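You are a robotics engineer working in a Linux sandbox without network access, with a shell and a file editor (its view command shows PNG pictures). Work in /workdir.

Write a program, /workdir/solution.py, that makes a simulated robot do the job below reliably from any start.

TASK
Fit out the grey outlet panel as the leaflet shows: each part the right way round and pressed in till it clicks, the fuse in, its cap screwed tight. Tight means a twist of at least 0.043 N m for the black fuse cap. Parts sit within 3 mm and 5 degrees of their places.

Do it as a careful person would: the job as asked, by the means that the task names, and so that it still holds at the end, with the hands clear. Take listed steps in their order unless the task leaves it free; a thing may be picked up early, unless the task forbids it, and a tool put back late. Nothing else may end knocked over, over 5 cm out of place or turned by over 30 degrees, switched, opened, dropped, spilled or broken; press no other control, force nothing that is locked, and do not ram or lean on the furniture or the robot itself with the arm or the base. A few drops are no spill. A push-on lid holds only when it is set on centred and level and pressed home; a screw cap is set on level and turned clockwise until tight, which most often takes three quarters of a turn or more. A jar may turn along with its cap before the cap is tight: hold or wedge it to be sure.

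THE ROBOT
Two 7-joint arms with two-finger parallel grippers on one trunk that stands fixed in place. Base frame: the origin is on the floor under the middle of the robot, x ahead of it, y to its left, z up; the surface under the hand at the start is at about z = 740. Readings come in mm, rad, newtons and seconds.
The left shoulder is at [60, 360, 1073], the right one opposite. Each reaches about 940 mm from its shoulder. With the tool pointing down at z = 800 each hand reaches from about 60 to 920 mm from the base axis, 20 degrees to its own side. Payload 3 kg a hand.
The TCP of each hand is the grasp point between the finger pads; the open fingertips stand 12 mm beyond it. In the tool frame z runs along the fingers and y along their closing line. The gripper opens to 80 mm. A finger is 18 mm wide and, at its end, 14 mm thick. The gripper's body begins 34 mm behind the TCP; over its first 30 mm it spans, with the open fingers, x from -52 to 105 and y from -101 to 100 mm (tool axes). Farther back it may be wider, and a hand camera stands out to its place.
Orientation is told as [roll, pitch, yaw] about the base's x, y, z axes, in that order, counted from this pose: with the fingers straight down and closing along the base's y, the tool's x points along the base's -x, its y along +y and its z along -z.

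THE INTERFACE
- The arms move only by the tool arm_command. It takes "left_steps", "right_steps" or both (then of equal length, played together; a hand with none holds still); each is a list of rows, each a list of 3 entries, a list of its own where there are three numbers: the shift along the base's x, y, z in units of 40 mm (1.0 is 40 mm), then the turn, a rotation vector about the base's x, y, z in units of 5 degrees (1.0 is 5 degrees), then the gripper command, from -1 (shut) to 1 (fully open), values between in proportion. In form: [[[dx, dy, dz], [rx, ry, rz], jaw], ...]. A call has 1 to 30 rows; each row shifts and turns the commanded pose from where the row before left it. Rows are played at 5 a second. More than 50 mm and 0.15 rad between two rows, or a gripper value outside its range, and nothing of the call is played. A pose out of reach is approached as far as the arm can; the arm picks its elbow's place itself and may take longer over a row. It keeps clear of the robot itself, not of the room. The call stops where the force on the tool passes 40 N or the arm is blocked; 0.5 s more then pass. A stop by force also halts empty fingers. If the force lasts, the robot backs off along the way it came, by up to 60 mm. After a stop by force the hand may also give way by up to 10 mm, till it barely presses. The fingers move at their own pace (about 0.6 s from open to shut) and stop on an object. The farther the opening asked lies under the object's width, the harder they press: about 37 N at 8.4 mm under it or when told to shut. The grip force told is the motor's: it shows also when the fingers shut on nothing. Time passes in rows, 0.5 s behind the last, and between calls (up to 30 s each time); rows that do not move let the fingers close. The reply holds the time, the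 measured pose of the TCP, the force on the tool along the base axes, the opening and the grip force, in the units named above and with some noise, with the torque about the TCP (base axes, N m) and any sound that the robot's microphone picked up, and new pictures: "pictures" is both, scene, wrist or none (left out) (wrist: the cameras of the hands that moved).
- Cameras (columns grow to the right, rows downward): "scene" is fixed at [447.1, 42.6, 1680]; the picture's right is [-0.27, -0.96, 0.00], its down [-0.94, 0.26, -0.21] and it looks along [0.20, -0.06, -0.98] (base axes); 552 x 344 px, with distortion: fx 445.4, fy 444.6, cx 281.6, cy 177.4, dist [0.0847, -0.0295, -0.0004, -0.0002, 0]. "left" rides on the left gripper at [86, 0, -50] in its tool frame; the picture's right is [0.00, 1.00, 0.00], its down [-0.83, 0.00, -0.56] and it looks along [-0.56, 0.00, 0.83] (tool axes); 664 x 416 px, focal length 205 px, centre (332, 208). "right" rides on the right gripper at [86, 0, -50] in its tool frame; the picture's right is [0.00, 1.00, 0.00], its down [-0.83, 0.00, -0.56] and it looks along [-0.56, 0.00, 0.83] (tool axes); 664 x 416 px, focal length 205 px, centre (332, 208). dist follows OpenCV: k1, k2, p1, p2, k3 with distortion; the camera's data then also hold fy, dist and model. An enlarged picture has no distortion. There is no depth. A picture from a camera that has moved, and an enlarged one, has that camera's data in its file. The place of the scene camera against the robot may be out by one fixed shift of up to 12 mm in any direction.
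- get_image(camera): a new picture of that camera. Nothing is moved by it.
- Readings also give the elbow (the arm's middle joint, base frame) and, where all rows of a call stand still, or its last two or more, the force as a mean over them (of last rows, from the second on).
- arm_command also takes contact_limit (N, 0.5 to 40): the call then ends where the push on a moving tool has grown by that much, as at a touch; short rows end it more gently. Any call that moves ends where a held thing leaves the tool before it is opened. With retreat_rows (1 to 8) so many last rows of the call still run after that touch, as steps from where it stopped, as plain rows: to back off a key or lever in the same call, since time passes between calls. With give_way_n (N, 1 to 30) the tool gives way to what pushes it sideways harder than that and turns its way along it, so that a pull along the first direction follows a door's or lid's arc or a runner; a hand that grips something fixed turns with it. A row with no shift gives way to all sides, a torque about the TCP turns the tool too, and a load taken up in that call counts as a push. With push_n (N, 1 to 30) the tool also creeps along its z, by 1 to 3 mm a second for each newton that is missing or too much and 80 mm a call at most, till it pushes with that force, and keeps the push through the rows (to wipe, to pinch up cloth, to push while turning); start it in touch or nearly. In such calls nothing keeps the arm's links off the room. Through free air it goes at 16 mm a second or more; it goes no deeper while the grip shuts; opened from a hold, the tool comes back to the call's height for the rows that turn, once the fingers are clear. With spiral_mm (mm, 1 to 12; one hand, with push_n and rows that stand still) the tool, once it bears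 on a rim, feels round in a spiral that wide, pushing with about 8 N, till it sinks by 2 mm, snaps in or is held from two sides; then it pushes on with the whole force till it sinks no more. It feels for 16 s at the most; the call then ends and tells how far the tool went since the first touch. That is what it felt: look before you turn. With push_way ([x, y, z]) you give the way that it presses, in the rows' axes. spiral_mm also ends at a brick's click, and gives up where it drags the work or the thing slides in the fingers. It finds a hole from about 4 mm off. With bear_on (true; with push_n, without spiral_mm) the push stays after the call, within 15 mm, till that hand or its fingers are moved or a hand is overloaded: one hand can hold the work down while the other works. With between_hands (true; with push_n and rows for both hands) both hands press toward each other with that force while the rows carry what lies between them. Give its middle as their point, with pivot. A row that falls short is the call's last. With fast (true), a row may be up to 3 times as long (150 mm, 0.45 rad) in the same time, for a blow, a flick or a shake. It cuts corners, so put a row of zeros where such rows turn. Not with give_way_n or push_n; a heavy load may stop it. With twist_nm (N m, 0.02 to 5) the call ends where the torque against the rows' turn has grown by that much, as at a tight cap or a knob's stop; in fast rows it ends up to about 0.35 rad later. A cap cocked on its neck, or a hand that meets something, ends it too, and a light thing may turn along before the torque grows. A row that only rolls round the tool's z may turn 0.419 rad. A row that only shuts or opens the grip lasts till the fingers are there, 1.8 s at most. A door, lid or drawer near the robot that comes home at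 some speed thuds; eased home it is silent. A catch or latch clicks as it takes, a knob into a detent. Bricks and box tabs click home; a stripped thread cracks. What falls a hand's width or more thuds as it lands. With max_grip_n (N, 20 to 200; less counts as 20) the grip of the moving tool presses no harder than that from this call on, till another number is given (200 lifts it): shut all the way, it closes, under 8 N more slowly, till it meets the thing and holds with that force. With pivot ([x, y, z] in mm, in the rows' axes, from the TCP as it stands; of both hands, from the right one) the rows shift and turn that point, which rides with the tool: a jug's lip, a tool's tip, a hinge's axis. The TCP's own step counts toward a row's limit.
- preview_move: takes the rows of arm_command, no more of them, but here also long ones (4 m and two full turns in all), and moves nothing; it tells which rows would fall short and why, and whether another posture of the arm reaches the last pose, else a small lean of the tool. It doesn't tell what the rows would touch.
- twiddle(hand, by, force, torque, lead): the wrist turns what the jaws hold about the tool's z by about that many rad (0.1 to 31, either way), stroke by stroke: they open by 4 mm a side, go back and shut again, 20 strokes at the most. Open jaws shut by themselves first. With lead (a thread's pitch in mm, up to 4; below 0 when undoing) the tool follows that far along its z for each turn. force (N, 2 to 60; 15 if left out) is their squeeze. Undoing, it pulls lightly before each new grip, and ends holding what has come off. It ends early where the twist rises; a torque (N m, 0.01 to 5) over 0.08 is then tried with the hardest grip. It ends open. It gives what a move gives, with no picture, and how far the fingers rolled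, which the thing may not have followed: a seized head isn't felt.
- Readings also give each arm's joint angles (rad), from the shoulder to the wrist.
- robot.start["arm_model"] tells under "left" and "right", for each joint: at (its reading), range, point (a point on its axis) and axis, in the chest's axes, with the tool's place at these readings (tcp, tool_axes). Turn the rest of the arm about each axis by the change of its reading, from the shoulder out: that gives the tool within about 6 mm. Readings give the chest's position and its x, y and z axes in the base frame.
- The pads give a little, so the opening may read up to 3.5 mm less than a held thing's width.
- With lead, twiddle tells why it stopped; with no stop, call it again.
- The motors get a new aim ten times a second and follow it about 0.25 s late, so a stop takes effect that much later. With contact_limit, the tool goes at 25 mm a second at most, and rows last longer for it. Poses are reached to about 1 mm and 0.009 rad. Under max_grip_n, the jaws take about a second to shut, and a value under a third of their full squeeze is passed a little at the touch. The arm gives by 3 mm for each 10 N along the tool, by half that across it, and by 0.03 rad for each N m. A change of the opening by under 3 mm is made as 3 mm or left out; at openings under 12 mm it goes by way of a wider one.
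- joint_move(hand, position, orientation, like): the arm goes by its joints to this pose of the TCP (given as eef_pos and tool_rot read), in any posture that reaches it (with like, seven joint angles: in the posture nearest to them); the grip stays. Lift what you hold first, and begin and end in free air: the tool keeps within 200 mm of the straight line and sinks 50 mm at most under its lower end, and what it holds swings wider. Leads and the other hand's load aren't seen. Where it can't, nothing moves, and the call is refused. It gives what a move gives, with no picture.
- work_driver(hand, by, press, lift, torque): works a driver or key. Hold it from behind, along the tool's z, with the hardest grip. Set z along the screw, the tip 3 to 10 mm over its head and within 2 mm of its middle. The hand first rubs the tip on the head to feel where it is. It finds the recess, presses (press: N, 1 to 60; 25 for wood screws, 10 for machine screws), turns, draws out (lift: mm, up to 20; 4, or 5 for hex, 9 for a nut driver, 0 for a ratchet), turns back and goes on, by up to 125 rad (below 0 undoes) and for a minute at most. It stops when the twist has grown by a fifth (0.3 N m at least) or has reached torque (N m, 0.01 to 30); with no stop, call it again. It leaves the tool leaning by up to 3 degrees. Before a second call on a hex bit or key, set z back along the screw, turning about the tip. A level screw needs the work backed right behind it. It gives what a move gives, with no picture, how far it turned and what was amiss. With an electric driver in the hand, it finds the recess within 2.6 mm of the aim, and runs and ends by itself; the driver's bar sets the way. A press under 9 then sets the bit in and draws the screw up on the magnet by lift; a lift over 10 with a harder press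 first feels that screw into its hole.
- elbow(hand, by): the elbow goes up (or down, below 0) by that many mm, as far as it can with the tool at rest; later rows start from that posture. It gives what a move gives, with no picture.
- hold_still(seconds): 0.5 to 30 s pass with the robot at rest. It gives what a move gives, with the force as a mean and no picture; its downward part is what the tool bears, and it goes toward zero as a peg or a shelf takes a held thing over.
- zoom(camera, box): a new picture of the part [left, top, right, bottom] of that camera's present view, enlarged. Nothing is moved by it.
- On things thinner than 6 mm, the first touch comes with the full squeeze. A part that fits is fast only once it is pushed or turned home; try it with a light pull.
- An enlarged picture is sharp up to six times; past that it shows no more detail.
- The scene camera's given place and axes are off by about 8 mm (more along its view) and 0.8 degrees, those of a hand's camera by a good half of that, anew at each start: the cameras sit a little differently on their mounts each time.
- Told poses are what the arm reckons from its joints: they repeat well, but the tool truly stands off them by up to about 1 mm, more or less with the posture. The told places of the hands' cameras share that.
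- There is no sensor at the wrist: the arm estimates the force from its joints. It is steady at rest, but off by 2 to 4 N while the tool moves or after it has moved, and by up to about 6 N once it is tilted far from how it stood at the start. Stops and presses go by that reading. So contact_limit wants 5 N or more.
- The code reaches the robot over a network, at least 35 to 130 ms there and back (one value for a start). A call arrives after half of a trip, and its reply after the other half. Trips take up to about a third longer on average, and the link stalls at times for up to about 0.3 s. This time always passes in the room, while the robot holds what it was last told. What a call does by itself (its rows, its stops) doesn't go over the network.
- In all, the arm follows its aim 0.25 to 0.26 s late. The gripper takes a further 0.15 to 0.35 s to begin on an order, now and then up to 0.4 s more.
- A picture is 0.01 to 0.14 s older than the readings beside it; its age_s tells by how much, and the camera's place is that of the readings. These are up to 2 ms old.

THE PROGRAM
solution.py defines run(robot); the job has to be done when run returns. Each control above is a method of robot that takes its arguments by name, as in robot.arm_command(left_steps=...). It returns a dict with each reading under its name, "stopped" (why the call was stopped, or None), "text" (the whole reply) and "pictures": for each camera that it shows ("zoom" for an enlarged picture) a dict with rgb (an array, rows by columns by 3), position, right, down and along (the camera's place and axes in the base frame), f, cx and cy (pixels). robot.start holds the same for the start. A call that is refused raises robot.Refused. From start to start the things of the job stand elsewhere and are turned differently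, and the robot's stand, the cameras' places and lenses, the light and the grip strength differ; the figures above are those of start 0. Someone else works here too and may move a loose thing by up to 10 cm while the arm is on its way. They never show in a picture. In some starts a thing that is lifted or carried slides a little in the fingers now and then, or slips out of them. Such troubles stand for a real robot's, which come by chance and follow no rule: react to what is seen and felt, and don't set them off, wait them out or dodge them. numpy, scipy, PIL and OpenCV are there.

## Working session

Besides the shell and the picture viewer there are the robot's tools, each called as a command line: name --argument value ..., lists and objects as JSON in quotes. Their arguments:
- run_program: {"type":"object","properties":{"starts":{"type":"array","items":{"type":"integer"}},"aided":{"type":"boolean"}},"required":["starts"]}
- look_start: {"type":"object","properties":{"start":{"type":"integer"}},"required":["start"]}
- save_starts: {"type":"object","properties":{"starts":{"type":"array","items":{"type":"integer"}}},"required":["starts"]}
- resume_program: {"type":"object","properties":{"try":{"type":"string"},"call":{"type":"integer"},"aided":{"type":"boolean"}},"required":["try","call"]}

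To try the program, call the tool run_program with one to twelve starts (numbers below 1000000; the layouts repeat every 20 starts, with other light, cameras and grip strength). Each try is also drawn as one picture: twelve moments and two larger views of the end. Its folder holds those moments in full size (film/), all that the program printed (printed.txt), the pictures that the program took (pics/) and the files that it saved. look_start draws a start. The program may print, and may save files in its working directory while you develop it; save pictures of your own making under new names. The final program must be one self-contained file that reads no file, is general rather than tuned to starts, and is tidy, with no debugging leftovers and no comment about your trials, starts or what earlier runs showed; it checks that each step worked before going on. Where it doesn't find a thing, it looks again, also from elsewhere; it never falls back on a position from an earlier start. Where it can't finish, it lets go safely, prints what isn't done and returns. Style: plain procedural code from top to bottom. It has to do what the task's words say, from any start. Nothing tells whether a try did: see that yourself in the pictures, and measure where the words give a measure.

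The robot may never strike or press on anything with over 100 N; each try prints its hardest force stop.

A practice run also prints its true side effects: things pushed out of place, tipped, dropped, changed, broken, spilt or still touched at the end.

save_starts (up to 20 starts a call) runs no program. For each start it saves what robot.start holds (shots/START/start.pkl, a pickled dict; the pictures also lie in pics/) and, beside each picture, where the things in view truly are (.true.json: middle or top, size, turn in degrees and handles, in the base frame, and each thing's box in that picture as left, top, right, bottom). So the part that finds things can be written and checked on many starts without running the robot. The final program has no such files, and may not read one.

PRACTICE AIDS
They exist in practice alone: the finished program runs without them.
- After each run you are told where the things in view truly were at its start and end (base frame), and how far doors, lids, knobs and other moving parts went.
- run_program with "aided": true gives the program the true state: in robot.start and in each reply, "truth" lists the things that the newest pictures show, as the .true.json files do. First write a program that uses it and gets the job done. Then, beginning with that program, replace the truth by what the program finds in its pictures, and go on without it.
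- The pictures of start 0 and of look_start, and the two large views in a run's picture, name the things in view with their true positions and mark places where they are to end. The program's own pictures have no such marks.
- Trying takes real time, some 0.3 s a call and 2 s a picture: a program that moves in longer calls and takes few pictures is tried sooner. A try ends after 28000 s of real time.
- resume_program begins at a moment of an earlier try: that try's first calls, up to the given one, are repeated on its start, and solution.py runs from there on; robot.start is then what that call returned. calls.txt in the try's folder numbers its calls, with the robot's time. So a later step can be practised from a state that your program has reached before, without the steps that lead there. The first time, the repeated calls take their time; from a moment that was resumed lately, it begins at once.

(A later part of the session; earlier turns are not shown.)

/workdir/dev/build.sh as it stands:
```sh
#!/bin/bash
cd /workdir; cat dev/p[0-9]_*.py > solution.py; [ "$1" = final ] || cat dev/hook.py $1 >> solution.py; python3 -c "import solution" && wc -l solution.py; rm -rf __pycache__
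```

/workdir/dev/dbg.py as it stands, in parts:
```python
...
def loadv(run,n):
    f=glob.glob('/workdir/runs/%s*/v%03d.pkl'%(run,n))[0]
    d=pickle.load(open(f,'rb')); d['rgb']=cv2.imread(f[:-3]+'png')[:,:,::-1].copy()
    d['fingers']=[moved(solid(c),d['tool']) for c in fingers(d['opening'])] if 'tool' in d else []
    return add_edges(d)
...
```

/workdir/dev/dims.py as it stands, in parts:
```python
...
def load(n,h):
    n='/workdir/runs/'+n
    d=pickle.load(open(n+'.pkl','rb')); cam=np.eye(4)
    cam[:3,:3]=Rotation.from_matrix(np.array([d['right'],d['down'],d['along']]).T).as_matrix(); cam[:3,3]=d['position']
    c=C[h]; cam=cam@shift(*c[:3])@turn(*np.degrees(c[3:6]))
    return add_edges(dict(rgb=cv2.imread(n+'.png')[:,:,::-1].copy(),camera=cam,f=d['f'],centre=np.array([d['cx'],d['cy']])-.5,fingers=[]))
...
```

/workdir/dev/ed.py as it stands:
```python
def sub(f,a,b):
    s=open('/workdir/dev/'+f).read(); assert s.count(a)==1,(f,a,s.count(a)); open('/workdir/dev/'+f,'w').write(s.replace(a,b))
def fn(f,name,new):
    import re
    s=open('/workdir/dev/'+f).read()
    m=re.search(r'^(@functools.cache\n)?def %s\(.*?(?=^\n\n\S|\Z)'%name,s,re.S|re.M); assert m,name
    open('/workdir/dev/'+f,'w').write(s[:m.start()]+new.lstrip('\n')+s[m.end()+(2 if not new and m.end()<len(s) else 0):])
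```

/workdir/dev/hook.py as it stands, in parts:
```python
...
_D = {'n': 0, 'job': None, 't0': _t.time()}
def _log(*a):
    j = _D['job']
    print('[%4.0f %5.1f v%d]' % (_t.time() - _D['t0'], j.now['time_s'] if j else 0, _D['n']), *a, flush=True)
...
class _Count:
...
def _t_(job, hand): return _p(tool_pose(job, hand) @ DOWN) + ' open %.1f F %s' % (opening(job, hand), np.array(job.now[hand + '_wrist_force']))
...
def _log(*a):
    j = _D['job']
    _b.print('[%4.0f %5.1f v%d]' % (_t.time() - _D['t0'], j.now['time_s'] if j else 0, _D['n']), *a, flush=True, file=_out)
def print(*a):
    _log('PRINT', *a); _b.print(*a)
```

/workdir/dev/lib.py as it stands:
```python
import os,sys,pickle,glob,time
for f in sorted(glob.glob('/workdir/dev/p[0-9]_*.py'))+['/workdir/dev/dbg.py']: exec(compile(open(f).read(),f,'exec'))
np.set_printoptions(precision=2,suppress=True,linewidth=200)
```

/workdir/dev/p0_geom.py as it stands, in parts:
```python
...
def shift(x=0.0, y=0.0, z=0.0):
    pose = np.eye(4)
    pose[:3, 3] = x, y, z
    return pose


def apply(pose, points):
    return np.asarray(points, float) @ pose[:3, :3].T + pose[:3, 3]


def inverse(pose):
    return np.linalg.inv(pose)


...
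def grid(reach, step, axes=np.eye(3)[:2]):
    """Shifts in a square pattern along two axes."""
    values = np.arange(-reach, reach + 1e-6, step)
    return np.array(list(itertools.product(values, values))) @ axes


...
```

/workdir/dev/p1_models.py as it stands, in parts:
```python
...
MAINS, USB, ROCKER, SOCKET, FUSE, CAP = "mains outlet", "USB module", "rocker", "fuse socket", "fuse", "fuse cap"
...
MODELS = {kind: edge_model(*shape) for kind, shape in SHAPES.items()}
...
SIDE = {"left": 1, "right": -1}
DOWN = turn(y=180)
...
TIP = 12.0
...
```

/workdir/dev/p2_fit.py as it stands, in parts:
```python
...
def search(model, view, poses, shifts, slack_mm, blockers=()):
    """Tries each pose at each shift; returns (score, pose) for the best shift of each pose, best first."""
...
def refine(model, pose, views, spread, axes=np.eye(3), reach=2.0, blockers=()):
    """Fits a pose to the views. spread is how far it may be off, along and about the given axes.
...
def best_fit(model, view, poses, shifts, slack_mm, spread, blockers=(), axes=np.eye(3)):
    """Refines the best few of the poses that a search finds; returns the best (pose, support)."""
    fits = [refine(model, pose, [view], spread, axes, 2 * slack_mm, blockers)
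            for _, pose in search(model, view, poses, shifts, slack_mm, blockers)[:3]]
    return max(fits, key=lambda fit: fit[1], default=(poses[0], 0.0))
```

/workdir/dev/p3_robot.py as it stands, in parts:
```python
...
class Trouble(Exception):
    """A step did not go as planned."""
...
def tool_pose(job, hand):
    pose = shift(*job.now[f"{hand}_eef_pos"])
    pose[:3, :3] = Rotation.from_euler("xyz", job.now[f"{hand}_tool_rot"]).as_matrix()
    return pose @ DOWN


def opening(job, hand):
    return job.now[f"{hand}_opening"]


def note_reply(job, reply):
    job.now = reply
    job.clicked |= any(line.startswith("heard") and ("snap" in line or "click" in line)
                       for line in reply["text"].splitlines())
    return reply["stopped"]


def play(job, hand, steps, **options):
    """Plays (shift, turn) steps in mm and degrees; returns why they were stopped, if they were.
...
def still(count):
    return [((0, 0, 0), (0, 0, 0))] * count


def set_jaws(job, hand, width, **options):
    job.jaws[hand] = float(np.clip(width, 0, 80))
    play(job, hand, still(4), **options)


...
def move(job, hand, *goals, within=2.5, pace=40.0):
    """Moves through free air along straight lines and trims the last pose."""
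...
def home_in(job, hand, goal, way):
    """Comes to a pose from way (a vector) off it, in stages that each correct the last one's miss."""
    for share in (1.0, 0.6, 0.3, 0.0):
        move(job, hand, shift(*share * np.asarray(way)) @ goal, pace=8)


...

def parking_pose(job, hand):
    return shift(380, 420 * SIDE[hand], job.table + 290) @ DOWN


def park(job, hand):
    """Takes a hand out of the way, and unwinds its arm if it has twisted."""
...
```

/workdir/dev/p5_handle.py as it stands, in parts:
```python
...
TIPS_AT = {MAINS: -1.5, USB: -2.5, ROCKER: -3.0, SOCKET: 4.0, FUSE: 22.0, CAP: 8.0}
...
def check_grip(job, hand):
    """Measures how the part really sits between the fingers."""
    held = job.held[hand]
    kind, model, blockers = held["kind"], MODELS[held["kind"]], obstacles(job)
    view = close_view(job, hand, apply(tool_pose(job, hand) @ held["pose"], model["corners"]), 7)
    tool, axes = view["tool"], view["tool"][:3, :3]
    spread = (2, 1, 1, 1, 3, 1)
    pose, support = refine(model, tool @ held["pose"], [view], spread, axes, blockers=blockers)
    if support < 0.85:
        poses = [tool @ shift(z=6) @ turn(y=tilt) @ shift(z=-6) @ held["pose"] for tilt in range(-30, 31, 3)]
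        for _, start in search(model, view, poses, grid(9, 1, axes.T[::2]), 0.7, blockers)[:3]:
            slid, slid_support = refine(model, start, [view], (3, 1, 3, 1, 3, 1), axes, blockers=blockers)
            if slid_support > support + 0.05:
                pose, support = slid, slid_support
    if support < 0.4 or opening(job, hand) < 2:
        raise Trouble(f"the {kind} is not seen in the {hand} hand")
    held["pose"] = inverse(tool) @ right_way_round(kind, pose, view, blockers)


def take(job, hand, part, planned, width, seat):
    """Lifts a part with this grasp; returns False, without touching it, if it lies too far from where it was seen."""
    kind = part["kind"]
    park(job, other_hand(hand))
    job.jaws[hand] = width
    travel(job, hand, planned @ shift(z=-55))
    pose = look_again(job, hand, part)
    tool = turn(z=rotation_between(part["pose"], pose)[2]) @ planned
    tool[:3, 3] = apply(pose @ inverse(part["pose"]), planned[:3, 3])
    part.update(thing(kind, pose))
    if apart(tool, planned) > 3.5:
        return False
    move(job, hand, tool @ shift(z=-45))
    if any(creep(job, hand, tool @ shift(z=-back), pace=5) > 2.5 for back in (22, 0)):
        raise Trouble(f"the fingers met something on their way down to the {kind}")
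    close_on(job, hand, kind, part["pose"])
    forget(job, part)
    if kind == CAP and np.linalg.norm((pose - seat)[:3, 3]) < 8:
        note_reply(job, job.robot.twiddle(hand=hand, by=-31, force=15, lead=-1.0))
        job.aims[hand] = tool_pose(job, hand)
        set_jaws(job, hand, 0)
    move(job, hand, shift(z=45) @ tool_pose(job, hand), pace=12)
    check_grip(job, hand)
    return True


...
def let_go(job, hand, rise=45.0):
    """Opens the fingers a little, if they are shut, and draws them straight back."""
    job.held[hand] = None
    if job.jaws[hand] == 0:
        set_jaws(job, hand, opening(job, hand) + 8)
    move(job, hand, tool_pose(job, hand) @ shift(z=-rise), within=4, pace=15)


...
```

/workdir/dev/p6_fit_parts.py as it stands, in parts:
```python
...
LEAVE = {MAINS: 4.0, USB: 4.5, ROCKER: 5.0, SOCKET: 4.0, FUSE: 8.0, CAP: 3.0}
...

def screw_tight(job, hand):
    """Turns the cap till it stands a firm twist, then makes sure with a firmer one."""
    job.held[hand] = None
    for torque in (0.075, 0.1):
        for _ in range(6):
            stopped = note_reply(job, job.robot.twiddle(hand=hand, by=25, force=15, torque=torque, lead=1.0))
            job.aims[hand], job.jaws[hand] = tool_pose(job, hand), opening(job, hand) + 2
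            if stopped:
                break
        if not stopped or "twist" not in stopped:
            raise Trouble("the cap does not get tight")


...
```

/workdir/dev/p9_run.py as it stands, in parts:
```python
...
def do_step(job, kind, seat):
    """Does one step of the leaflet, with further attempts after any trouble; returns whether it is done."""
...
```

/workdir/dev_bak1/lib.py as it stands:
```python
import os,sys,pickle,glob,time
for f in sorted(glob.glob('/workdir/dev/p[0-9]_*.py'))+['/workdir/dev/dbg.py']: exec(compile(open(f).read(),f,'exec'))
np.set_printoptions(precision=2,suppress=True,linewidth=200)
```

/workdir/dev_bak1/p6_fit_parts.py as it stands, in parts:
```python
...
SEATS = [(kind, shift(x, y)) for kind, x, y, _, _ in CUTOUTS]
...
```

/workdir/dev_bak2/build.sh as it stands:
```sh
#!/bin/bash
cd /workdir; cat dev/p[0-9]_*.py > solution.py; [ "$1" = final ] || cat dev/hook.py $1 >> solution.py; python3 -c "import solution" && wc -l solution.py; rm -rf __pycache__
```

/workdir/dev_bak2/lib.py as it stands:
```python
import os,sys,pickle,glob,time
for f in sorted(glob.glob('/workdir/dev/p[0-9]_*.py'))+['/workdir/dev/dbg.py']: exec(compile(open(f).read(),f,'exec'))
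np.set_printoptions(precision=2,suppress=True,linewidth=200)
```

View /workdir/view/m.png

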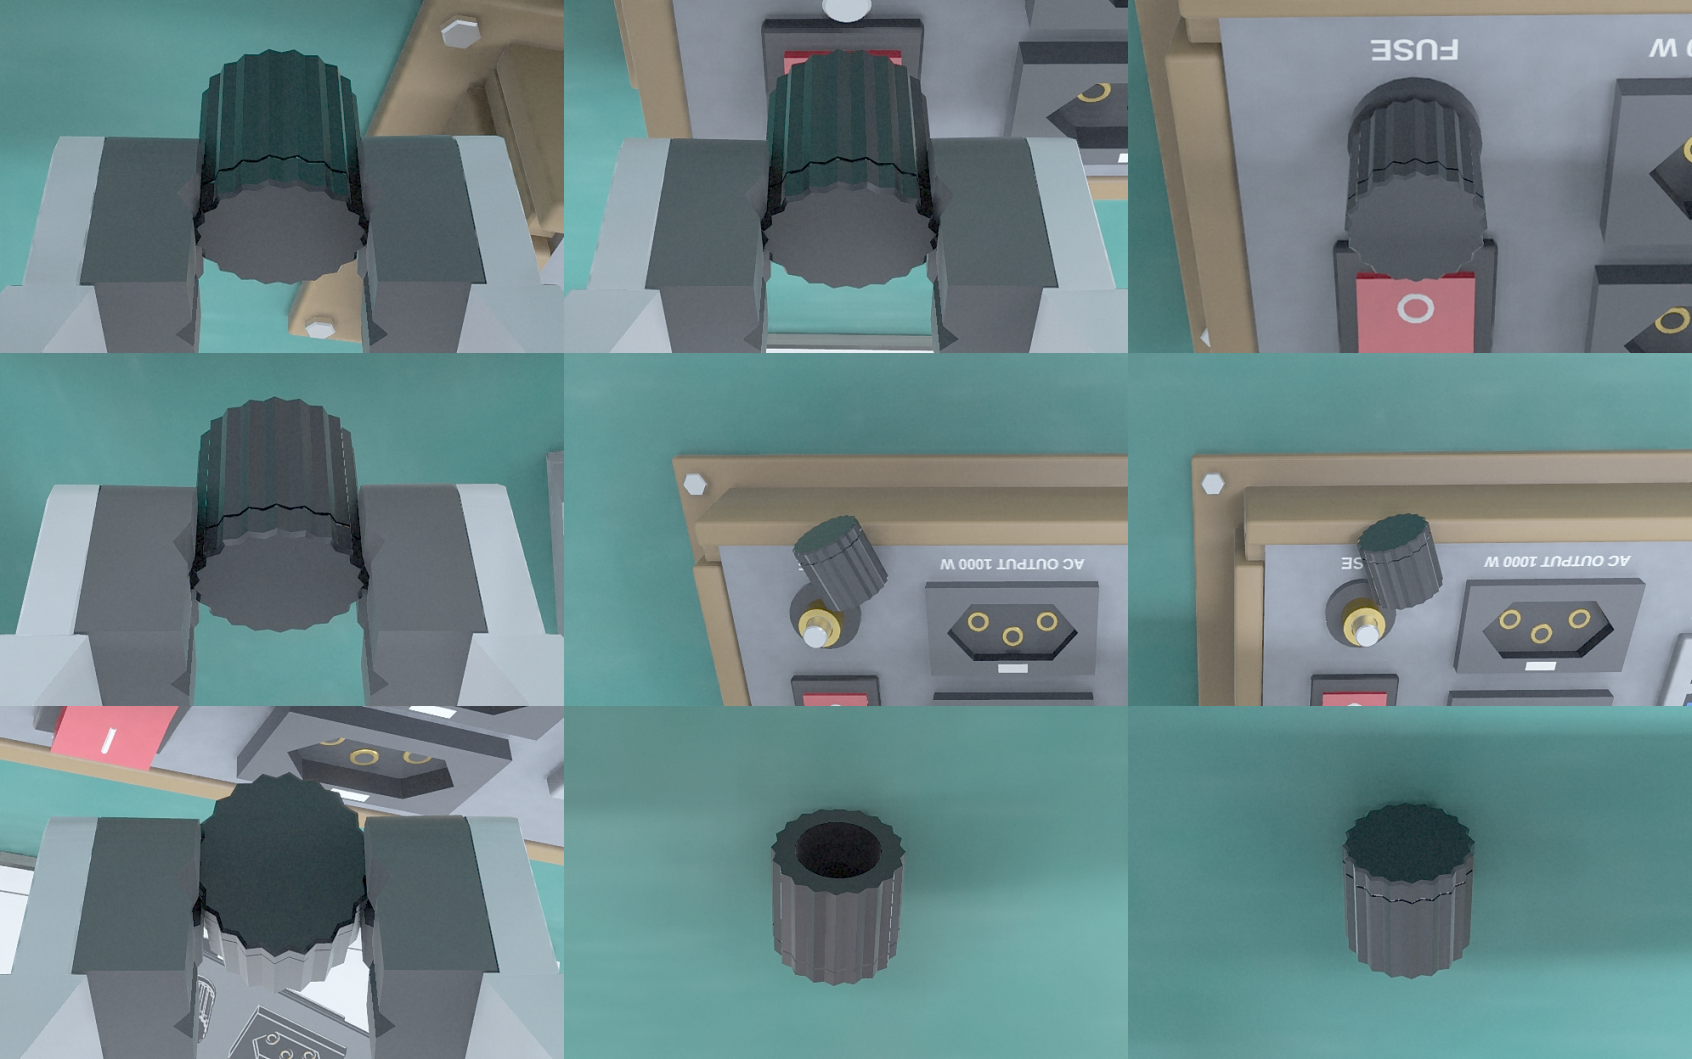

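```bash
cd /workdir; cat > dev/replay_grips.py <<'EOF'
exec(open('/workdir/dev/lib.py').read())
import re
def parse(s):
    m=re.search(r'\(([-\d. ]+) yaw ([-\d.]+) up \[([-\d. ]+)\]\)\s*$',s)
    p=np.array(m[1].split(),float); yaw=np.radians(float(m[2])); z=np.array(m[3].split(),float); z/=np.linalg.norm(z)
    h=np.array([np.cos(yaw),np.sin(yaw),0]); x=h-np.array([0,0,1.])*(h@z)/(z[2] if abs(z[2])>1e-3 else 1e-3); x/=np.linalg.norm(x)
    T=np.eye(4); T[:3,:3]=np.column_stack([x,np.cross(z,x),z]); T[:3,3]=p
    return inverse(DOWN)@T
def events(pattern):
    for f in sorted(glob.glob('/workdir/runs/%s/log.txt'%pattern)):
        run=f.split('/')[-2]; kind=None; prior=None; first=True
        for l in open(f):
            m=re.match(r'\[.*? v(\d+)\] (\w+)',l)
            if not m: continue
            if m[2]=='grasp': kind=[k for k in sorted(MODELS,key=len,reverse=True) if 'grasp '+k in l][0]
            if m[2]=='closed': prior=parse(l); first=True
            if m[2]=='grip':
                new=parse(l); yield run,int(m[1]),kind,prior,new,first; prior=new; first=False
def rel(a,b,kind):
    mid=MODELS[kind]['middle']
    return 'd %s r %s'%((apply(b,mid)-apply(a,mid)).round(1), np.degrees(np.cross(a[:3,2],b[:3,2])).round(1))
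if __name__=='__main__':
  for run,n,kind,prior,new,first in events(sys.argv[1]):
    v=loadv(run,n); tool=v['tool']; axes=tool[:3,:3]; model=MODELS[kind]
    pose,s=refine(model,tool@prior,[v],(2,1,1,1,3,1),axes)
    pose2,s2=refine(model,tool@prior,[v],(1,1,1,0.5,0.5,0.5),axes)
    print(run,n,'%-12s'%kind,'1st' if first else '   ','%.2f'%s,rel(prior,inverse(tool)@pose,kind),'| tight %.2f'%s2,rel(prior,inverse(tool)@pose2,kind),'| logged',rel(prior,new,kind))
EOF
python3 dev/replay_grips.py '024*' | sed 's/  */ /g' | sort -k3,4 -s | cut -c1-190
```

```text
024_start14 45 USB module 1st 0.96 d [ 0.3 -0.1 -0.5] r [ 0.1 -0.5 -0. ] | tight 0.96 d [ 0.3 -0.1 -0.5] r [ 0.1 -0.4 -0. ] | logged d [ 0.2 -0.1 -0.5] r [ 0. -0.6 -0. ]
024_start14 46 USB module 0.95 d [ 0.1 0. -0. ] r [-0. 0.1 -0. ] | tight 0.95 d [ 0.1 0. -0. ] r [-0. 0.1 -0. ] | logged d [0.1 0. 0. ] r [0. 0. 0.]
024_start15 44 USB module 1st 0.95 d [-0.1 -0.2 -0.2] r [-0.5 -0.7 0. ] | tight 0.95 d [-0.1 -0.2 -0.2] r [-0.4 -0.6 0. ] | logged d [-0.1 -0.1 -0.2] r [-0.6 -0.6 0. ]
024_start15 45 USB module 0.91 d [-0.1 -0. 0.1] r [-0.1 0.1 -0. ] | tight 0.91 d [-0.1 -0. 0.1] r [-0. 0.1 -0. ] | logged d [-0.1 0. 0.1] r [0. 0. 0.]
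024_start16 43 USB module 1st 0.92 d [0.1 0.2 0.5] r [-0.2 -0.7 0. ] | tight 0.93 d [0.1 0.2 0.5] r [-0.3 -0.6 0. ] | logged d [0.1 0.2 0.5] r [ 0. -0.6 -0. ]
024_start16 44 USB module 0.98 d [-0.1 -0. 0. ] r [-0.2 0.1 -0. ] | tight 0.98 d [-0.1 -0. 0. ] r [-0.2 0.1 -0. ] | logged d [-0.1 0.1 -0. ] r [-0.6 0. -0. ]
024_start17 53 USB module 1st 0.98 d [0. 0.2 0.3] r [ 0.2 -0.6 -0. ] | tight 0.97 d [0.1 0.2 0.3] r [ 0.2 -0.6 -0. ] | logged d [0. 0.2 0.3] r [ 0. -0.6 -0. ]
024_start17 54 USB module 0.90 d [ 0. 0. -0.1] r [ 0.2 -0.1 0. ] | tight 0.90 d [ 0. 0. -0.1] r [ 0.2 -0.1 0. ] | logged d [ 0.1 0. -0.1] r [0. 0. 0.]
024_start18 53 USB module 1st 0.96 d [-0.2 0.3 0. ] r [ 0.6 -0.2 0. ] | tight 0.96 d [-0.2 0.3 0. ] r [ 0.5 -0.2 0. ] | logged d [-0.2 0.3 0. ] r [ 0.6 0. -0. ]
024_start18 54 USB module 0.90 d [-0. -0. 0.] r [-0. -0.2 0. ] | tight 0.90 d [-0. -0. 0.] r [-0. -0.2 0. ] | logged d [0. 0. 0.] r [0. 0. 0.]
024_start19 43 USB module 1st 0.92 d [ 0.5 0.1 -0. ] r [-0.3 -0.8 0. ] | tight 0.92 d [ 0.5 0.1 -0. ] r [-0.3 -0.7 0. ] | logged d [0.5 0.1 0. ] r [-0.6 -0.6 0. ]
024_start19 44 USB module 0.94 d [ 0. 0. -0.] r [ 0.3 -0.1 0. ] | tight 0.94 d [ 0. 0. -0.] r [ 0.2 -0.1 0. ] | logged d [0. 0. 0.] r [0. 0. 0.]
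024_start15 69 fuse 0.92 d [ 0.4 -0. -0.2] r [-0.1 -0.8 -0. ] | tight 0.93 d [-0. 0. 0.2] r [-0.1 -0.2 -0. ] | logged d [ 0.4 -0. -0.2] r [-0. -0.6 -0. ]
024_start16 68 fuse 0.95 d [ 0. -0. 0.] r [ 0.1 -0.2 0. ] | tight 0.95 d [-0.1 -0. 0.1] r [ 0.1 -0.1 0. ] | logged d [0. 0. 0.] r [0. 0. 0.]
024_start14 70 fuse 0.98 d [ 0.1 -0.1 -0.1] r [ 0.2 -0.1 0. ] | tight 0.99 d [ 0.1 -0.1 -0. ] r [ 0.2 -0. 0. ] | logged d [ 0.1 -0.1 -0.1] r [0. 0. 0.]
024_start17 86 fuse 0.98 d [ 0.2 0.1 -0.2] r [0.1 0. 0. ] | tight 0.99 d [ 0.2 0.1 -0.2] r [0.1 0. 0. ] | logged d [ 0.2 0.1 -0.2] r [0. 0. 0.]
024_start18 78 fuse 0.98 d [ 0.2 0. -0.2] r [ 0.1 -0.3 -0. ] | tight 0.98 d [ 0.1 0. -0. ] r [ 0. -0.1 -0. ] | logged d [ 0.2 0. -0.2] r [0. 0. 0.]
024_start19 76 fuse 0.98 d [-0. 0.1 -0. ] r [-0.3 0.4 -0. ] | tight 0.97 d [ 0.1 0.1 -0.1] r [-0.2 0.2 -0. ] | logged d [-0.1 -0.1 -0. ] r [-0.6 0.6 -0. ]
024_start14 69 fuse 1st 0.96 d [-0. -1. 0.2] r [-1. -0.1 -0. ] | tight 0.93 d [-0.1 -1. 0.2] r [-0.7 -0. -0. ] | logged d [-0.1 -1. 0.2] r [-1.1 -0. -0. ]
024_start15 68 fuse 1st 0.84 d [0.2 0.9 0. ] r [ 1.4 -0.2 0. ] | tight 0.84 d [-0.1 0.7 0.3] r [ 0.3 -0.2 0. ] | logged d [0.1 1. 0. ] r [1.7 0. 0. ]
024_start16 67 fuse 1st 0.98 d [-1. 0.3 0.4] r [-0.9 -0.7 -0. ] | tight 0.98 d [-1.2 0.4 0.5] r [-0.7 -0.4 -0. ] | logged d [-1. 0.3 0.4] r [-1.1 -0.6 -0. ]
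024_start17 85 fuse 1st 0.95 d [ 2.3 0.1 -0.4] r [0.8 0.2 0. ] | tight 0.94 d [ 2. 0.1 -0.2] r [0.6 0.3 0. ] | logged d [ 2.4 0.1 -0.5] r [ 0.6 -0. 0. ]
024_start18 77 fuse 1st 0.98 d [ 0.6 0.3 -0.3] r [0.2 0.4 0. ] | tight 0.98 d [ 0.7 0.3 -0.4] r [0.2 0.3 0. ] | logged d [ 0.5 0.3 -0.3] r [-0. 0.6 0. ]
024_start19 75 fuse 1st 0.98 d [-1.3 -0.6 -0.2] r [ 0. -0.9 0. ] | tight 0.98 d [-1.6 -0.6 0. ] r [ 0. -0.6 0. ] | logged d [-1.3 -0.6 -0.2] r [ 0. -1.1 0. ]
024_start14 76 fuse cap 1st 0.92 d [-1. -1.3 0.3] r [ 0.1 -0.3 -0. ] | tight 0.87 d [-0.7 -1.3 0.2] r [ 0. -0.1 -0. ] | logged d [-0.9 -1.3 0.3] r [ 0. -0.6 -0. ]
024_start14 77 fuse cap 0.85 d [-0.3 0.1 0.2] r [-0.1 0.3 -0. ] | tight 0.89 d [-0.3 0. 0.2] r [0. 0.1 0. ] | logged d [-0.4 0. 0.2] r [0. 0.6 0. ]
024_start15 75 fuse cap 1st 0.97 d [0.3 1. 0.3] r [ 0.6 1.7 -0. ] | tight 0.88 d [0.1 1. 0.5] r [ 0.2 -0. -0. ] | logged d [0.2 1. 0.3] r [ 0.6 1.7 -0. ]
024_start15 76 fuse cap 0.90 d [-0.1 0.1 0.1] r [ 0. 0.1 -0. ] | tight 0.90 d [-0.1 0.1 0.1] r [ 0. 0. -0.] | logged d [-0.1 0.1 0.1] r [0. 0. 0.]
024_start16 74 fuse cap 1st 0.95 d [-0.6 0.1 0.3] r [-0.1 2.1 -0. ] | tight 0.83 d [-0.6 0.1 0.4] r [ 0. 0.2 -0. ] | logged d [-0.6 0.1 0.3] r [ 0. 2.3 -0. ]
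024_start16 75 fuse cap 0.93 d [-0.1 0. 0.1] r [-0.1 -0.1 0. ] | tight 0.95 d [-0. 0. 0.1] r [-0. -0. 0.] | logged d [-0.1 0.1 0.1] r [ 0.6 0. -0. ]
024_start17 92 fuse cap 1st 0.92 d [-0.3 0.4 0.5] r [-0.2 2.4 0. ] | tight 0.92 d [-0.3 0.4 0.6] r [-0.1 -0.1 0. ] | logged d [-0.2 0.4 0.4] r [-0.6 2.3 0. ]
024_start17 93 fuse cap 0.94 d [-0.2 0. 0.2] r [ 0.2 0.2 -0. ] | tight 0.94 d [-0.1 0. 0.1] r [ 0.1 0. -0. ] | logged d [-0.1 0.1 0.1] r [ 0.6 0. -0. ]
024_start18 84 fuse cap 1st 0.93 d [-0.1 0.3 0.3] r [ 0.3 2. -0. ] | tight 0.86 d [-0. 0.2 0.4] r [ 0. -0. -0.] | logged d [-0.1 0.2 0.3] r [0. 2.3 0. ]
024_start18 85 fuse cap 0.85 d [ 0.1 0.1 -0. ] r [ 0.1 -0. -0. ] | tight 0.86 d [ 0.1 0.1 -0. ] r [ 0.1 0. -0. ] | logged d [ 0.2 0.1 -0.1] r [0. 0. 0.]
024_start19 82 fuse cap 1st 0.84 d [-1.2 -0.5 0.8] r [0.1 2.5 0. ] | tight 0.81 d [-1.1 -0.7 0.9] r [-0. 0.1 -0. ] | logged d [-1.1 -0.6 0.8] r [0. 2.3 0. ]
024_start19 83 fuse cap 0.81 d [-0.2 0. 0.2] r [ 0.1 0.2 -0. ] | tight 0.80 d [-0.2 0. 0.1] r [ 0. 0.1 -0. ] | logged d [-0.1 0.1 0.5] r [ 0.6 -12. -0. ]
024_start19 88 fuse cap 1st 0.84 d [-0.8 -0.5 1. ] r [ 0. 0.3 -0. ] | tight 0.82 d [-0.7 -0.5 0.9] r [ 0. 0.1 -0. ] | logged d [-1.4 -0.4 1.4] r [0. 0. 0.]
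024_start19 99 fuse cap 1st 0.77 d [-1. -0.5 0. ] r [-0. 1.4 -0. ] | tight 0.83 d [-0.6 -0.4 -0.2] r [-0. 0.1 -0. ] | logged d [-3. -0.5 4.1] r [ 0. 17.8 0. ]
024_start14 59 fuse socket 1st 0.93 d [-1.9 -1. 0. ] r [-0. -0.4 0.3] | tight 0.92 d [-1.6 -1. -0.2] r [-0. -0.2 0.2] | logged d [-1.9 -1. -0. ] r [-0. -0.6 0. ]
024_start14 60 fuse socket 0.93 d [-0.1 -0. 0.1] r [-0. 0.3 0.2] | tight 0.93 d [-0.2 -0. 0.2] r [-0. 0.2 0.2] | logged d [-0.1 -0.1 0.1] r [0. 0. 0.]
024_start14 62 fuse socket 1st 0.93 d [ 0.8 -0. -0.3] r [-0.1 -0.3 0. ] | tight 0.93 d [ 0.7 -0. -0.2] r [-0.1 -0.2 0. ] | logged d [ 0.7 0. -0.2] r [ 0. -0.6 -0. ]
024_start14 63 fuse socket 0.92 d [ 0.1 0. -0.1] r [-0.1 0.3 -0. ] | tight 0.92 d [ 0.1 0. -0.1] r [-0.1 0.2 -0. ] | logged d [ 0.1 0. -0.1] r [0. 0. 0.]
024_start15 58 fuse socket 1st 0.94 d [-0.1 0.9 0.6] r [-0. -0.4 0. ] | tight 0.93 d [0.1 0.9 0.6] r [-0. -0.2 0. ] | logged d [-0.1 0.9 0.7] r [ 0. -0.6 0. ]
024_start15 59 fuse socket 0.93 d [-0.1 0.1 0.1] r [-0. 0.2 0. ] | tight 0.93 d [-0.2 0.1 0.1] r [-0. 0.1 0. ] | logged d [-0.1 0.1 0.1] r [0. 0. 0.]
024_start15 61 fuse socket 1st 0.97 d [ 0.3 -0.3 -0.3] r [ 0.5 -0.2 -0. ] | tight 0.97 d [ 0.3 -0.3 -0.2] r [ 0.4 -0.1 -0. ] | logged d [ 0.3 -0.3 -0.3] r [ 0.6 0. -0. ]
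024_start15 62 fuse socket 0.93 d [ 0.1 -0. -0. ] r [-0.1 -0.2 -0. ] | tight 0.93 d [ 0.1 -0. -0. ] r [-0.1 -0.2 -0. ] | logged d [0.1 0. 0. ] r [0. 0. 0.]
024_start16 57 fuse socket 1st 0.95 d [-0.1 0.2 -0.2] r [ 0. -0.1 -0.1] | tight 0.95 d [-0.1 0.2 -0.2] r [ 0. -0.1 -0. ] | logged d [-0.1 0.2 -0.2] r [0. 0. 0.]
024_start16 58 fuse socket 0.98 d [-0.1 -0. 0.1] r [ 0. 0. -0.1] | tight 0.98 d [-0.1 -0. 0.1] r [ 0. 0. -0.] | logged d [-0.1 0. 0.1] r [0. 0. 0.]
024_start16 60 fuse socket 1st 0.87 d [-1.6 0.1 0.6] r [-0. -0. 0.] | tight 0.87 d [-1.5 0.1 0.5] r [-0. -0. 0.] | logged d [-1.6 0.1 0.6] r [0. 0. 0.]
024_start16 61 fuse socket 0.93 d [ 0. -0. 0.] r [-0.1 0.1 0. ] | tight 0.93 d [ 0. -0. 0.] r [-0.1 0.1 0. ] | logged d [0. 0. 0.] r [0. 0. 0.]
024_start17 67 fuse socket 1st 0.95 d [-0.5 -0.1 0.3] r [ 0. 0.6 -0. ] | tight 0.95 d [-0.6 -0.1 0.4] r [ 0. 0.4 -0. ] | logged d [-0.5 -0.1 0.3] r [0. 0.6 0. ]
024_start17 68 fuse socket 0.98 d [-0.1 -0. 0.1] r [ 0. -0. -0.] | tight 0.98 d [-0.1 -0. 0.1] r [ 0. -0. -0.] | logged d [-0.1 0. 0.1] r [0. 0. 0.]
024_start17 70 fuse socket 1st 0.89 d [ 0.4 0.2 -0.3] r [ 0.1 -0.7 -0. ] | tight 0.89 d [ 0.3 0.3 -0.2] r [ 0.1 -0.5 -0. ] | logged d [ 0.3 0.3 -0.3] r [ 0. -0.6 -0. ]
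024_start17 71 fuse socket 0.95 d [ 0.1 -0.1 0.1] r [ 0.1 -0.1 0. ] | tight 0.96 d [ 0.1 -0.1 0. ] r [ 0.1 -0. 0. ] | logged d [ 0.1 -0.1 0. ] r [0. 0. 0.]
024_start18 67 fuse socket 1st 0.95 d [0.4 0.4 0. ] r [ 0. -0.5 -0.4] | tight 0.95 d [ 0.5 0.4 -0. ] r [ 0. -0.3 -0.3] | logged d [0.4 0.3 0.1] r [ 0.1 -0.6 -0.6]
024_start18 68 fuse socket 0.95 d [-0. 0.1 -0. ] r [-0. 0.2 0.2] | tight 0.95 d [-0.1 0.1 0. ] r [-0. 0.1 0.1] | logged d [0. 0.1 0. ] r [0. 0. 0.]
024_start18 70 fuse socket 1st 0.97 d [ 0.8 -0.6 -0.5] r [ 0.6 -0.1 -0. ] | tight 0.97 d [ 0.8 -0.6 -0.5] r [ 0.6 -0.1 -0. ] | logged d [ 0.8 -0.6 -0.5] r [ 0.6 0. -0. ]
024_start18 71 fuse socket 0.92 d [0. 0. 0.1] r [-0.3 -0. -0. ] | tight 0.92 d [-0. -0. 0.1] r [-0.3 -0. -0. ] | logged d [0. 0.1 0.1] r [-0.6 0. 0. ]
024_start19 65 fuse socket 1st 0.96 d [ 0. 0.1 -0.2] r [-0. -0.4 0.1] | tight 0.96 d [ 0.1 0.1 -0.3] r [-0. -0.3 0.1] | logged d [-0. 0.1 -0.2] r [ 0. -0.6 0. ]
024_start19 66 fuse socket 0.98 d [-0.1 -0. 0.1] r [-0. 0.2 0. ] | tight 0.98 d [-0.1 -0. 0.1] r [-0. 0.1 0. ] | logged d [-0.1 0. 0.1] r [0. 0. 0.]
024_start19 68 fuse socket 1st 0.91 d [-1.2 -0.4 0.6] r [-0.4 -0.6 0. ] | tight 0.91 d [-1.2 -0.4 0.6] r [-0.3 -0.5 0. ] | logged d [-1.2 -0.3 0.6] r [-0.6 -0.6 0. ]
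024_start19 69 fuse socket 0.92 d [-0. -0. 0.] r [0.3 0. 0. ] | tight 0.92 d [ 0. -0. 0.] r [0.2 0. 0. ] | logged d [0. 0. 0.] r [0. 0. 0.]
024_start14 31 mains outlet 1st 0.99 d [ 0.1 -0. 0.1] r [-0.3 -0. -0. ] | tight 0.99 d [ 0.1 -0. 0.1] r [-0.3 -0. -0. ] | logged d [ 0.1 -0. 0.1] r [-0.6 0. 0. ]
024_start14 32 mains outlet 0.98 d [-0.1 0. 0. ] r [ 0.2 -0.1 -0. ] | tight 0.98 d [-0.1 0. 0. ] r [ 0.2 -0.1 -0. ] | logged d [-0.1 0.1 0. ] r [0. 0. 0.]
024_start14 38 mains outlet 1st 0.97 d [-0.6 -0.1 -0. ] r [ 0.5 -0.2 -0. ] | tight 0.97 d [-0.5 -0.1 -0. ] r [ 0.4 -0.2 -0. ] | logged d [-0.5 -0.2 -0. ] r [ 0.6 0. -0. ]
024_start14 39 mains outlet 0.98 d [-0.1 0.1 0. ] r [-0.1 -0.2 -0. ] | tight 0.98 d [-0.1 0.1 0. ] r [-0.1 -0.2 -0. ] | logged d [-0.1 0. 0. ] r [0. 0. 0.]
024_start15 30 mains outlet 1st 0.98 d [ 0.4 -0.1 0.1] r [-0.4 0.5 -0. ] | tight 0.98 d [ 0.3 -0.1 0.1] r [-0.3 0.5 -0. ] | logged d [ 0.4 -0.1 0.1] r [-0.6 0.6 -0. ]
024_start15 31 mains outlet 0.98 d [-0. 0. -0.] r [ 0.2 -0.1 0. ] | tight 0.98 d [-0. 0. -0.] r [ 0.2 -0.1 0. ] | logged d [0. 0. 0.] r [0. 0. 0.]
024_start15 37 mains outlet 1st 0.97 d [-0. -0.2 0.1] r [0. 0.4 0. ] | tight 0.97 d [-0. -0.2 0.1] r [0. 0.4 0. ] | logged d [-0. -0.2 0.1] r [0. 0.6 0. ]
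024_start15 38 mains outlet 0.91 d [-0.1 -0. 0. ] r [ 0. -0.2 -0. ] | tight 0.91 d [-0.1 -0. 0. ] r [ 0. -0.2 -0. ] | logged d [-0.1 0. 0. ] r [0. 0. 0.]
024_start16 29 mains outlet 1st 0.99 d [0.9 0.1 0.3] r [0.1 0.4 0. ] | tight 0.99 d [0.9 0.1 0.3] r [0.1 0.4 0. ] | logged d [0.9 0.1 0.3] r [0. 0.6 0. ]
024_start16 30 mains outlet 0.95 d [-0.1 0.1 0.1] r [ 0.1 -0.1 -0. ] | tight 0.95 d [-0.1 0.1 0.1] r [ 0.1 -0.1 -0. ] | logged d [-0.1 0.1 0.1] r [0. 0. 0.]
024_start16 36 mains outlet 1st 1.00 d [0.5 0.1 0. ] r [0.1 0.4 0. ] | tight 1.00 d [0.5 0.1 0. ] r [0.1 0.4 0. ] | logged d [0.6 0.1 0. ] r [0. 0.6 0. ]
024_start16 37 mains outlet 0.97 d [-0. 0. 0.] r [ 0.1 -0.2 -0. ] | tight 0.97 d [-0. 0. 0.] r [ 0.1 -0.2 -0. ] | logged d [0. 0.1 0. ] r [0. 0. 0.]
024_start17 39 mains outlet 1st 0.98 d [-0.1 -0.1 0.2] r [-0.1 0.1 0. ] | tight 0.98 d [-0.1 -0.1 0.2] r [-0.1 0.1 0. ] | logged d [-0.2 -0.1 0.2] r [0. 0. 0.]
024_start17 40 mains outlet 0.98 d [ 0. 0. -0.] r [-0.1 0.1 0. ] | tight 0.98 d [ 0. 0. -0.] r [-0.1 0.1 0. ] | logged d [0. 0. 0.] r [0. 0. 0.]
024_start17 46 mains outlet 1st 0.99 d [-0.4 0. 0. ] r [ 0.1 0.1 -0. ] | tight 0.99 d [-0.4 0. 0. ] r [ 0.1 0.1 -0. ] | logged d [-0.5 0. 0. ] r [0. 0. 0.]
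024_start17 47 mains outlet 0.96 d [-0. 0. 0.1] r [ 0.1 0. -0. ] | tight 0.96 d [-0. 0. 0.1] r [ 0.1 0. -0. ] | logged d [0. 0. 0.1] r [0. 0. 0.]
024_start18 29 mains outlet 1st 1.00 d [ 0.3 -0.4 -0.1] r [-0.2 -0.1 0. ] | tight 1.00 d [ 0.3 -0.4 -0.1] r [-0.1 -0.1 0. ] | logged d [ 0.3 -0.5 -0.1] r [0. 0. 0.]
024_start18 30 mains outlet 0.92 d [-0.1 0. 0. ] r [-0.2 -0.2 0. ] | tight 0.92 d [-0.1 0. 0. ] r [-0.1 -0.2 0. ] | logged d [-0.1 0. 0. ] r [0. 0. 0.]
024_start18 44 mains outlet 1st 0.97 d [ 0.5 -0.5 0.3] r [ 0.2 -0.3 -0. ] | tight 0.97 d [ 0.5 -0.5 0.3] r [ 0.2 -0.2 -0. ] | logged d [ 0.4 -0.5 0.3] r [ 0. -0.6 0. ]
024_start18 46 mains outlet 1st 1.00 d [ 0.2 -0.4 -0.1] r [ 0.1 -0. 0. ] | tight 1.00 d [ 0.2 -0.4 -0.1] r [ 0.1 -0. 0. ] | logged d [ 0.2 -0.4 -0.1] r [0. 0. 0.]
024_start18 47 mains outlet 0.99 d [ 0.1 -0.2 1.4] r [0.5 0. 0. ] | tight 0.99 d [ 0.1 -0.1 1.4] r [0.4 0. 0. ] | logged d [ 0.1 -0.2 1.4] r [0.6 0. 0. ]
024_start19 29 mains outlet 1st 1.00 d [ 0.1 0.1 -0.4] r [ 0.3 -0. 0. ] | tight 1.00 d [ 0.1 0.1 -0.4] r [ 0.3 -0. 0. ] | logged d [ 0.1 0. -0.4] r [ 0.6 0. -0. ]
024_start19 30 mains outlet 0.98 d [-0.1 0. 0. ] r [-0.3 -0.2 0. ] | tight 0.98 d [-0.1 0. 0. ] r [-0.3 -0.2 0. ] | logged d [-0.1 0.1 -0. ] r [-0.6 0. 0. ]
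024_start19 36 mains outlet 1st 0.99 d [ 0.2 0.1 -0.1] r [0.4 0.4 0. ] | tight 0.99 d [ 0.1 0.1 -0.1] r [ 0.3 0.4 -0. ] | logged d [ 0.2 0. -0.1] r [ 0.6 0.6 -0. ]
024_start19 37 mains outlet 0.97 d [ 0. -0. 0.] r [-0.1 -0.2 0. ] | tight 0.97 d [ 0. -0. 0.] r [-0.1 -0.1 0. ] | logged d [0. 0. 0.] r [0. 0. 0.]
024_start14 53 rocker 0.83 d [ 0.2 -0.1 -0. ] r [ 0.3 0.2 -0. ] | tight 0.83 d [ 0.2 -0. -0. ] r [ 0.3 0.1 -0. ] | logged d [ 0.2 -0. -0. ] r [ 0.6 0. -0. ]
024_start19 59 rocker 0.87 d [-0.2 0.1 0.1] r [-0.2 -0. 0. ] | tight 0.87 d [-0.1 0. 0.1] r [-0.1 -0. 0. ] | logged d [-0.2 0. 0.1] r [0. 0. 0.]
024_start15 52 rocker 0.88 d [ 0.1 0. -0. ] r [-0.1 -0.1 0. ] | tight 0.88 d [ 0.1 0. -0. ] r [-0.1 -0.1 0. ] | logged d [0.1 0. 0. ] r [0. 0. 0.]
024_start16 51 rocker 0.90 d [-0.1 -0.1 0. ] r [ 0.2 -0.3 -0. ] | tight 0.90 d [-0.1 -0.1 0. ] r [ 0.2 -0.3 -0. ] | logged d [-0.1 -0.1 0. ] r [ 0. -0.6 0. ]
024_start17 61 rocker 0.92 d [0.1 0.1 0. ] r [ 0.1 0.1 -0. ] | tight 0.92 d [0. 0.1 0. ] r [ 0.1 0. -0. ] | logged d [0. 0.1 0. ] r [0. 0. 0.]
024_start18 61 rocker 0.92 d [-0.1 -0. -0. ] r [-0.2 -0.5 0. ] | tight 0.92 d [-0.1 -0. -0. ] r [-0.2 -0.4 0. ] | logged d [-0.1 0. 0. ] r [ 0. -0.6 0. ]
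024_start14 52 rocker 1st 0.81 d [ 0.7 -1.2 0.1] r [ 0.2 0.4 -0. ] | tight 0.84 d [ 0.7 -1.2 -0. ] r [ 0.2 0.2 -0. ] | logged d [ 0.6 -1.2 -0. ] r [0. 0.6 0. ]
024_start15 51 rocker 1st 0.89 d [-0.5 0.9 -0.5] r [-0.1 0.6 0. ] | tight 0.89 d [-0.5 0.9 -0.5] r [-0. 0.5 0. ] | logged d [-0.6 0.9 -0.5] r [0. 0.6 0. ]
024_start16 50 rocker 1st 0.91 d [-0.2 0.2 -0.1] r [-0.3 0.3 0. ] | tight 0.91 d [-0.2 0.2 -0.1] r [-0.3 0.3 0. ] | logged d [-0.2 0.2 -0.1] r [-0.6 0.6 0. ]
024_start17 60 rocker 1st 0.92 d [-0.5 0.3 -0.1] r [ 0. 0.2 -0. ] | tight 0.92 d [-0.4 0.3 -0.1] r [ 0. 0.1 -0. ] | logged d [-0.5 0.3 -0.1] r [0. 0. 0.]
024_start18 60 rocker 1st 0.93 d [ 0.1 0.4 -0.3] r [-0.2 0.3 0. ] | tight 0.92 d [ 0.1 0.4 -0.4] r [-0.1 0.2 0. ] | logged d [ 0.1 0.4 -0.3] r [0. 0.6 0. ]
024_start19 58 rocker 1st 0.88 d [-1.2 -0.5 -0. ] r [-0.1 0.1 0. ] | tight 0.88 d [-1.2 -0.5 -0. ] r [-0.1 0.1 0. ] | logged d [-1.2 -0.5 0. ] r [0. 0. 0.]
```

```bash
cd /workdir; python3 -c "
import pickle,numpy as np
st=pickle.load(open('/workdir/runs/024_start19/step6.pkl','rb'))[1]
for h in ('left','right'): print(st['arm_model'][h])
" | cut -c1-1500
```

```text
{'at': [0.16476, -0.00244, 0.09023, 2.09806, 0.0, 1.04615, 0.25587], 'range': [[-2.86234, 2.86234], [-1.72788, 1.72788], [-2.86234, 2.86234], [0.10472, 3.03687], [-2.86234, 2.86234], [-0.57596, 3.12414], [-3.64774, 2.07694]], 'point': [[60.0, 360.0, 0.0], [60.0, 360.0, 0.0], [59.2, 360.1, 316.0], [139.1, 339.3, 316.2], [500.6, 245.1, 195.2], [500.6, 245.1, 195.2], [585.8, 222.9, 88.2]], 'axis': [[0.0, 0.0, -1.0], [0.1641, 0.9864, 0.0], [0.0024, -0.0004, -1.0], [0.2523, 0.9677, 0.0002], [-0.8375, 0.2182, 0.501], [0.2522, 0.9677, 0.0002], [0.0001, -0.0002, 1.0]], 'slides': [False, False, False, False, False, False, False], 'tcp': [585.8, 222.9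, -11.8], 'tool_axes': [[-1.0, -0.0008, 0.0001], [-0.0008, 1.0, 0.0002], [-0.0001, 0.0002, -1.0]]}
{'at': [0.10821, 0.15027, 0.05114, 2.04884, -0.011, 0.94108, 0.16441], 'range': [[-2.86234, 2.86234], [-1.72788, 1.72788], [-2.86234, 2.86234], [0.10472, 3.03687], [-2.86234, 2.86234], [-0.57596, 3.12414], [-3.64774, 2.07694]], 'point': [[60.0, -360.0, 0.0], [60.0, -360.0, 0.0], [107.0, -354.9, 312.4], [187.6, -341.9, 300.1], [542.1, -284.0, 141.2], [542.1, -284.0, 141.2], [629.1, -269.6, 34.4]], 'axis': [[0.0, 0.0, 1.0], [-0.1079, 0.9942, 0.0], [0.1489, 0.0162, 0.9887], [-0.158, 0.9874, 0.0076], [0.7983, 0.1323, -0.5876], [-0.1644, 0.9864, -0.0013], [0.0019, -0.001, -1.0]], 'slides': [False, False, False, False, False, False, False], 'tcp': [629.2, -269.7, -65.6], 'tool_axes': [[-1.0, -0.0008, -0.0019], [-0.0008, 1.0, -0.001], [0.0019, -0.001, -1.0]]}
```

```bash
cd /workdir; ls runs/024_start19 | grep -v '^v[0-9]' ; grep -n -A8 -i twiddle runs/024_start19/calls.txt | cut -c1-300 | head -60; grep -i twiddle runs/024_start16/calls.txt | cut -c1-300;  grep -B8 -m1 -i twiddle runs/024_start16/calls.txt | cut -c1-200
```

```text
calls.txt
film
film.png
job.pkl
log.txt
pics
printed.txt
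solution.py
step0.pkl
step1.pkl
step2.pkl
step3.pkl
step4.pkl
step5.pkl
step6.pkl
295:295 554.8 s twiddle
296-296 556.7 s arm_command
297-297 560.8 s arm_command
298-298 564.7 s arm_command
299-299 564.8 s zoom
300-300 565.4 s zoom
301-301 567.3 s arm_command
302-302 567.4 s zoom
303-303 568.7 s arm_command
--
307:307 610.4 s twiddle
308-308 611.8 s arm_command
309-309 613.4 s arm_command
310-310 613.5 s zoom
311-311 615.6 s arm_command
312-312 616.4 s arm_command
313-313 617.2 s arm_command
314-314 618.0 s arm_command
315-315 620.0 s arm_command
271 530.0 s twiddle
272 553.3 s twiddle
273 567.8 s twiddle
263 453.2 s arm_command
264 453.3 s zoom
265 453.5 s zoom
266 455.1 s arm_command
267 456.1 s arm_command
268 457.1 s arm_command
269 458.1 s arm_command
270 459.7 s arm_command
271 530.0 s twiddle
```

```bash
cd /workdir; cat > /tmp/e3.py <<'EOF'
exec(open('/workdir/dev/ed.py').read())
sub('p3_robot.py','''def parking_pose(''','''def twiddle(job, hand, **options):
    """Turns what the jaws hold, stroke by stroke; returns why that ended, if it ended early."""
    stopped = note_reply(job, job.robot.twiddle(hand=hand, force=15, **options))
    job.aims[hand] = tool_pose(job, hand)
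    return stopped


def unroll(job, hand):
    """Rolls the tool about its axis till the wrist's last joint is at mid-range."""
    middle = np.mean(job.robot.start["arm_model"][hand]["range"][6])
    angle = SIDE[hand] * np.degrees(job.now[f"{hand}_joint angles"][6] - middle)
    count = 1 + int(abs(angle) / 20)
    play(job, hand, [((0, 0, 0), job.aims[hand][:3, 2] * angle / count)] * count + still(1))


def parking_pose(''')
sub('p5_handle.py','''    spread = (2, 1, 1, 1, 3, 1)
    pose, support = refine(model, tool @ held["pose"], [view], spread, axes, blockers=blockers)
''','''    pose, support = refine(model, tool @ held["pose"], [view], (2, 1, 1, 1, 1, 1), axes, blockers=blockers)
''')
sub('p5_handle.py','''        for _, start in search(model, view, poses, grid(9, 1, axes.T[::2]), 0.7, blockers)[:3]:
            slid, slid_support = refine(model, start, [view], (3, 1, 3, 1, 3, 1), axes, blockers=blockers)
            if slid_support > support + 0.05:
                pose, support = slid, slid_support
''','''        slid = best_fit(model, view, poses, grid(9, 1, axes.T[::2]), 0.7, (3, 1, 3, 1, 3, 1), blockers, axes)
        if slid[1] > support + 0.12:
            pose, support = slid
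''')
sub('p5_handle.py','''    if kind == CAP and np.linalg.norm((pose - seat)[:3, 3]) < 8:
        note_reply(job, job.robot.twiddle(hand=hand, by=-31, force=15, lead=-1.0))
        job.aims[hand] = tool_pose(job, hand)
        set_jaws(job, hand, 0)
    move(job, hand, shift(z=45) @ tool_pose(job, hand), pace=12)
''','''    on_thread = kind == CAP and np.linalg.norm((pose - seat)[:3, 3]) < 8
    if on_thread:
        twiddle(job, hand, by=-31, lead=-1.0)
        set_jaws(job, hand, 0)
    move(job, hand, shift(z=45) @ tool_pose(job, hand), pace=12)
    if on_thread:
        unroll(job, hand)
''')
fn('p6_fit_parts.py','screw_tight','''
def screw_tight(job, hand, target):
    """Takes the cap anew, squarely on its axis, and turns it till it has stood a firm twist twice."""
    aside = apply(job.held[hand]["pose"], MODELS[CAP]["middle"])[1]
    job.held[hand] = None
    set_jaws(job, hand, opening(job, hand) + 9)
    home_in(job, hand, target @ shift(0, -aside, LEAVE[CAP] + TIPS_AT[CAP] + TIP) @ DOWN, (0, 0, 12))
    for _ in range(2):
        for _ in range(4):
            stopped = twiddle(job, hand, by=25, torque=0.078, lead=1.0)
            if stopped:
                break
        job.jaws[hand] = opening(job, hand) + 4
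        if not stopped or "twist" not in stopped:
            break
    let_go(job, hand, rise=25)
    unroll(job, hand)
    if not stopped or "twist" not in stopped:
        raise Trouble("the cap does not get tight")
''')
sub('p6_fit_parts.py','''        screw_tight(job, hand)
    let_go(job, hand, rise=25)
''','''        screw_tight(job, hand, target)
    else:
        let_go(job, hand, rise=25)
''')
EOF
python3 /tmp/e3.py
cat > dev/x_torque.py <<'EOF'
def _truth(job, hand):
    r = job.robot.get_image(camera='scene')
    return {t['name'][-9:]: (t.get('middle'), t.get('turned', t.get('turn'))) for t in r['truth']} if 0 else r['truth']
_tw = twiddle
def twiddle(job, hand, **o):
    r = _tw(job, hand, **o); _log('twiddled', _t_(job, hand), job.now[hand + '_joint angles'], job.now[hand + '_torque']); return r
def run(robot):
    state, start, n = pickle.load(open('/workdir/runs/024_start16/step6.pkl', 'rb'))
    job = SimpleNamespace(**{"failed_grasps": [], **state}); job.robot = _Count(robot); job.robot.start = start; job.robot.n = n; _D['job'] = job
    kind, seat = SEATS[6]
    do_step(job, kind, seat)
    hand = 'right'
    _log('call', job.robot.n)
    pickle.dump(({k: v for k, v in vars(job).items() if k != 'robot'}, job.robot.start, job.robot.n), open('step7.pkl', 'wb'))
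    park(job, hand)
    _log(_truth(job, hand))
EOF
dev/build.sh dev/x_torque.py
```

```text
1582 solution.py
```

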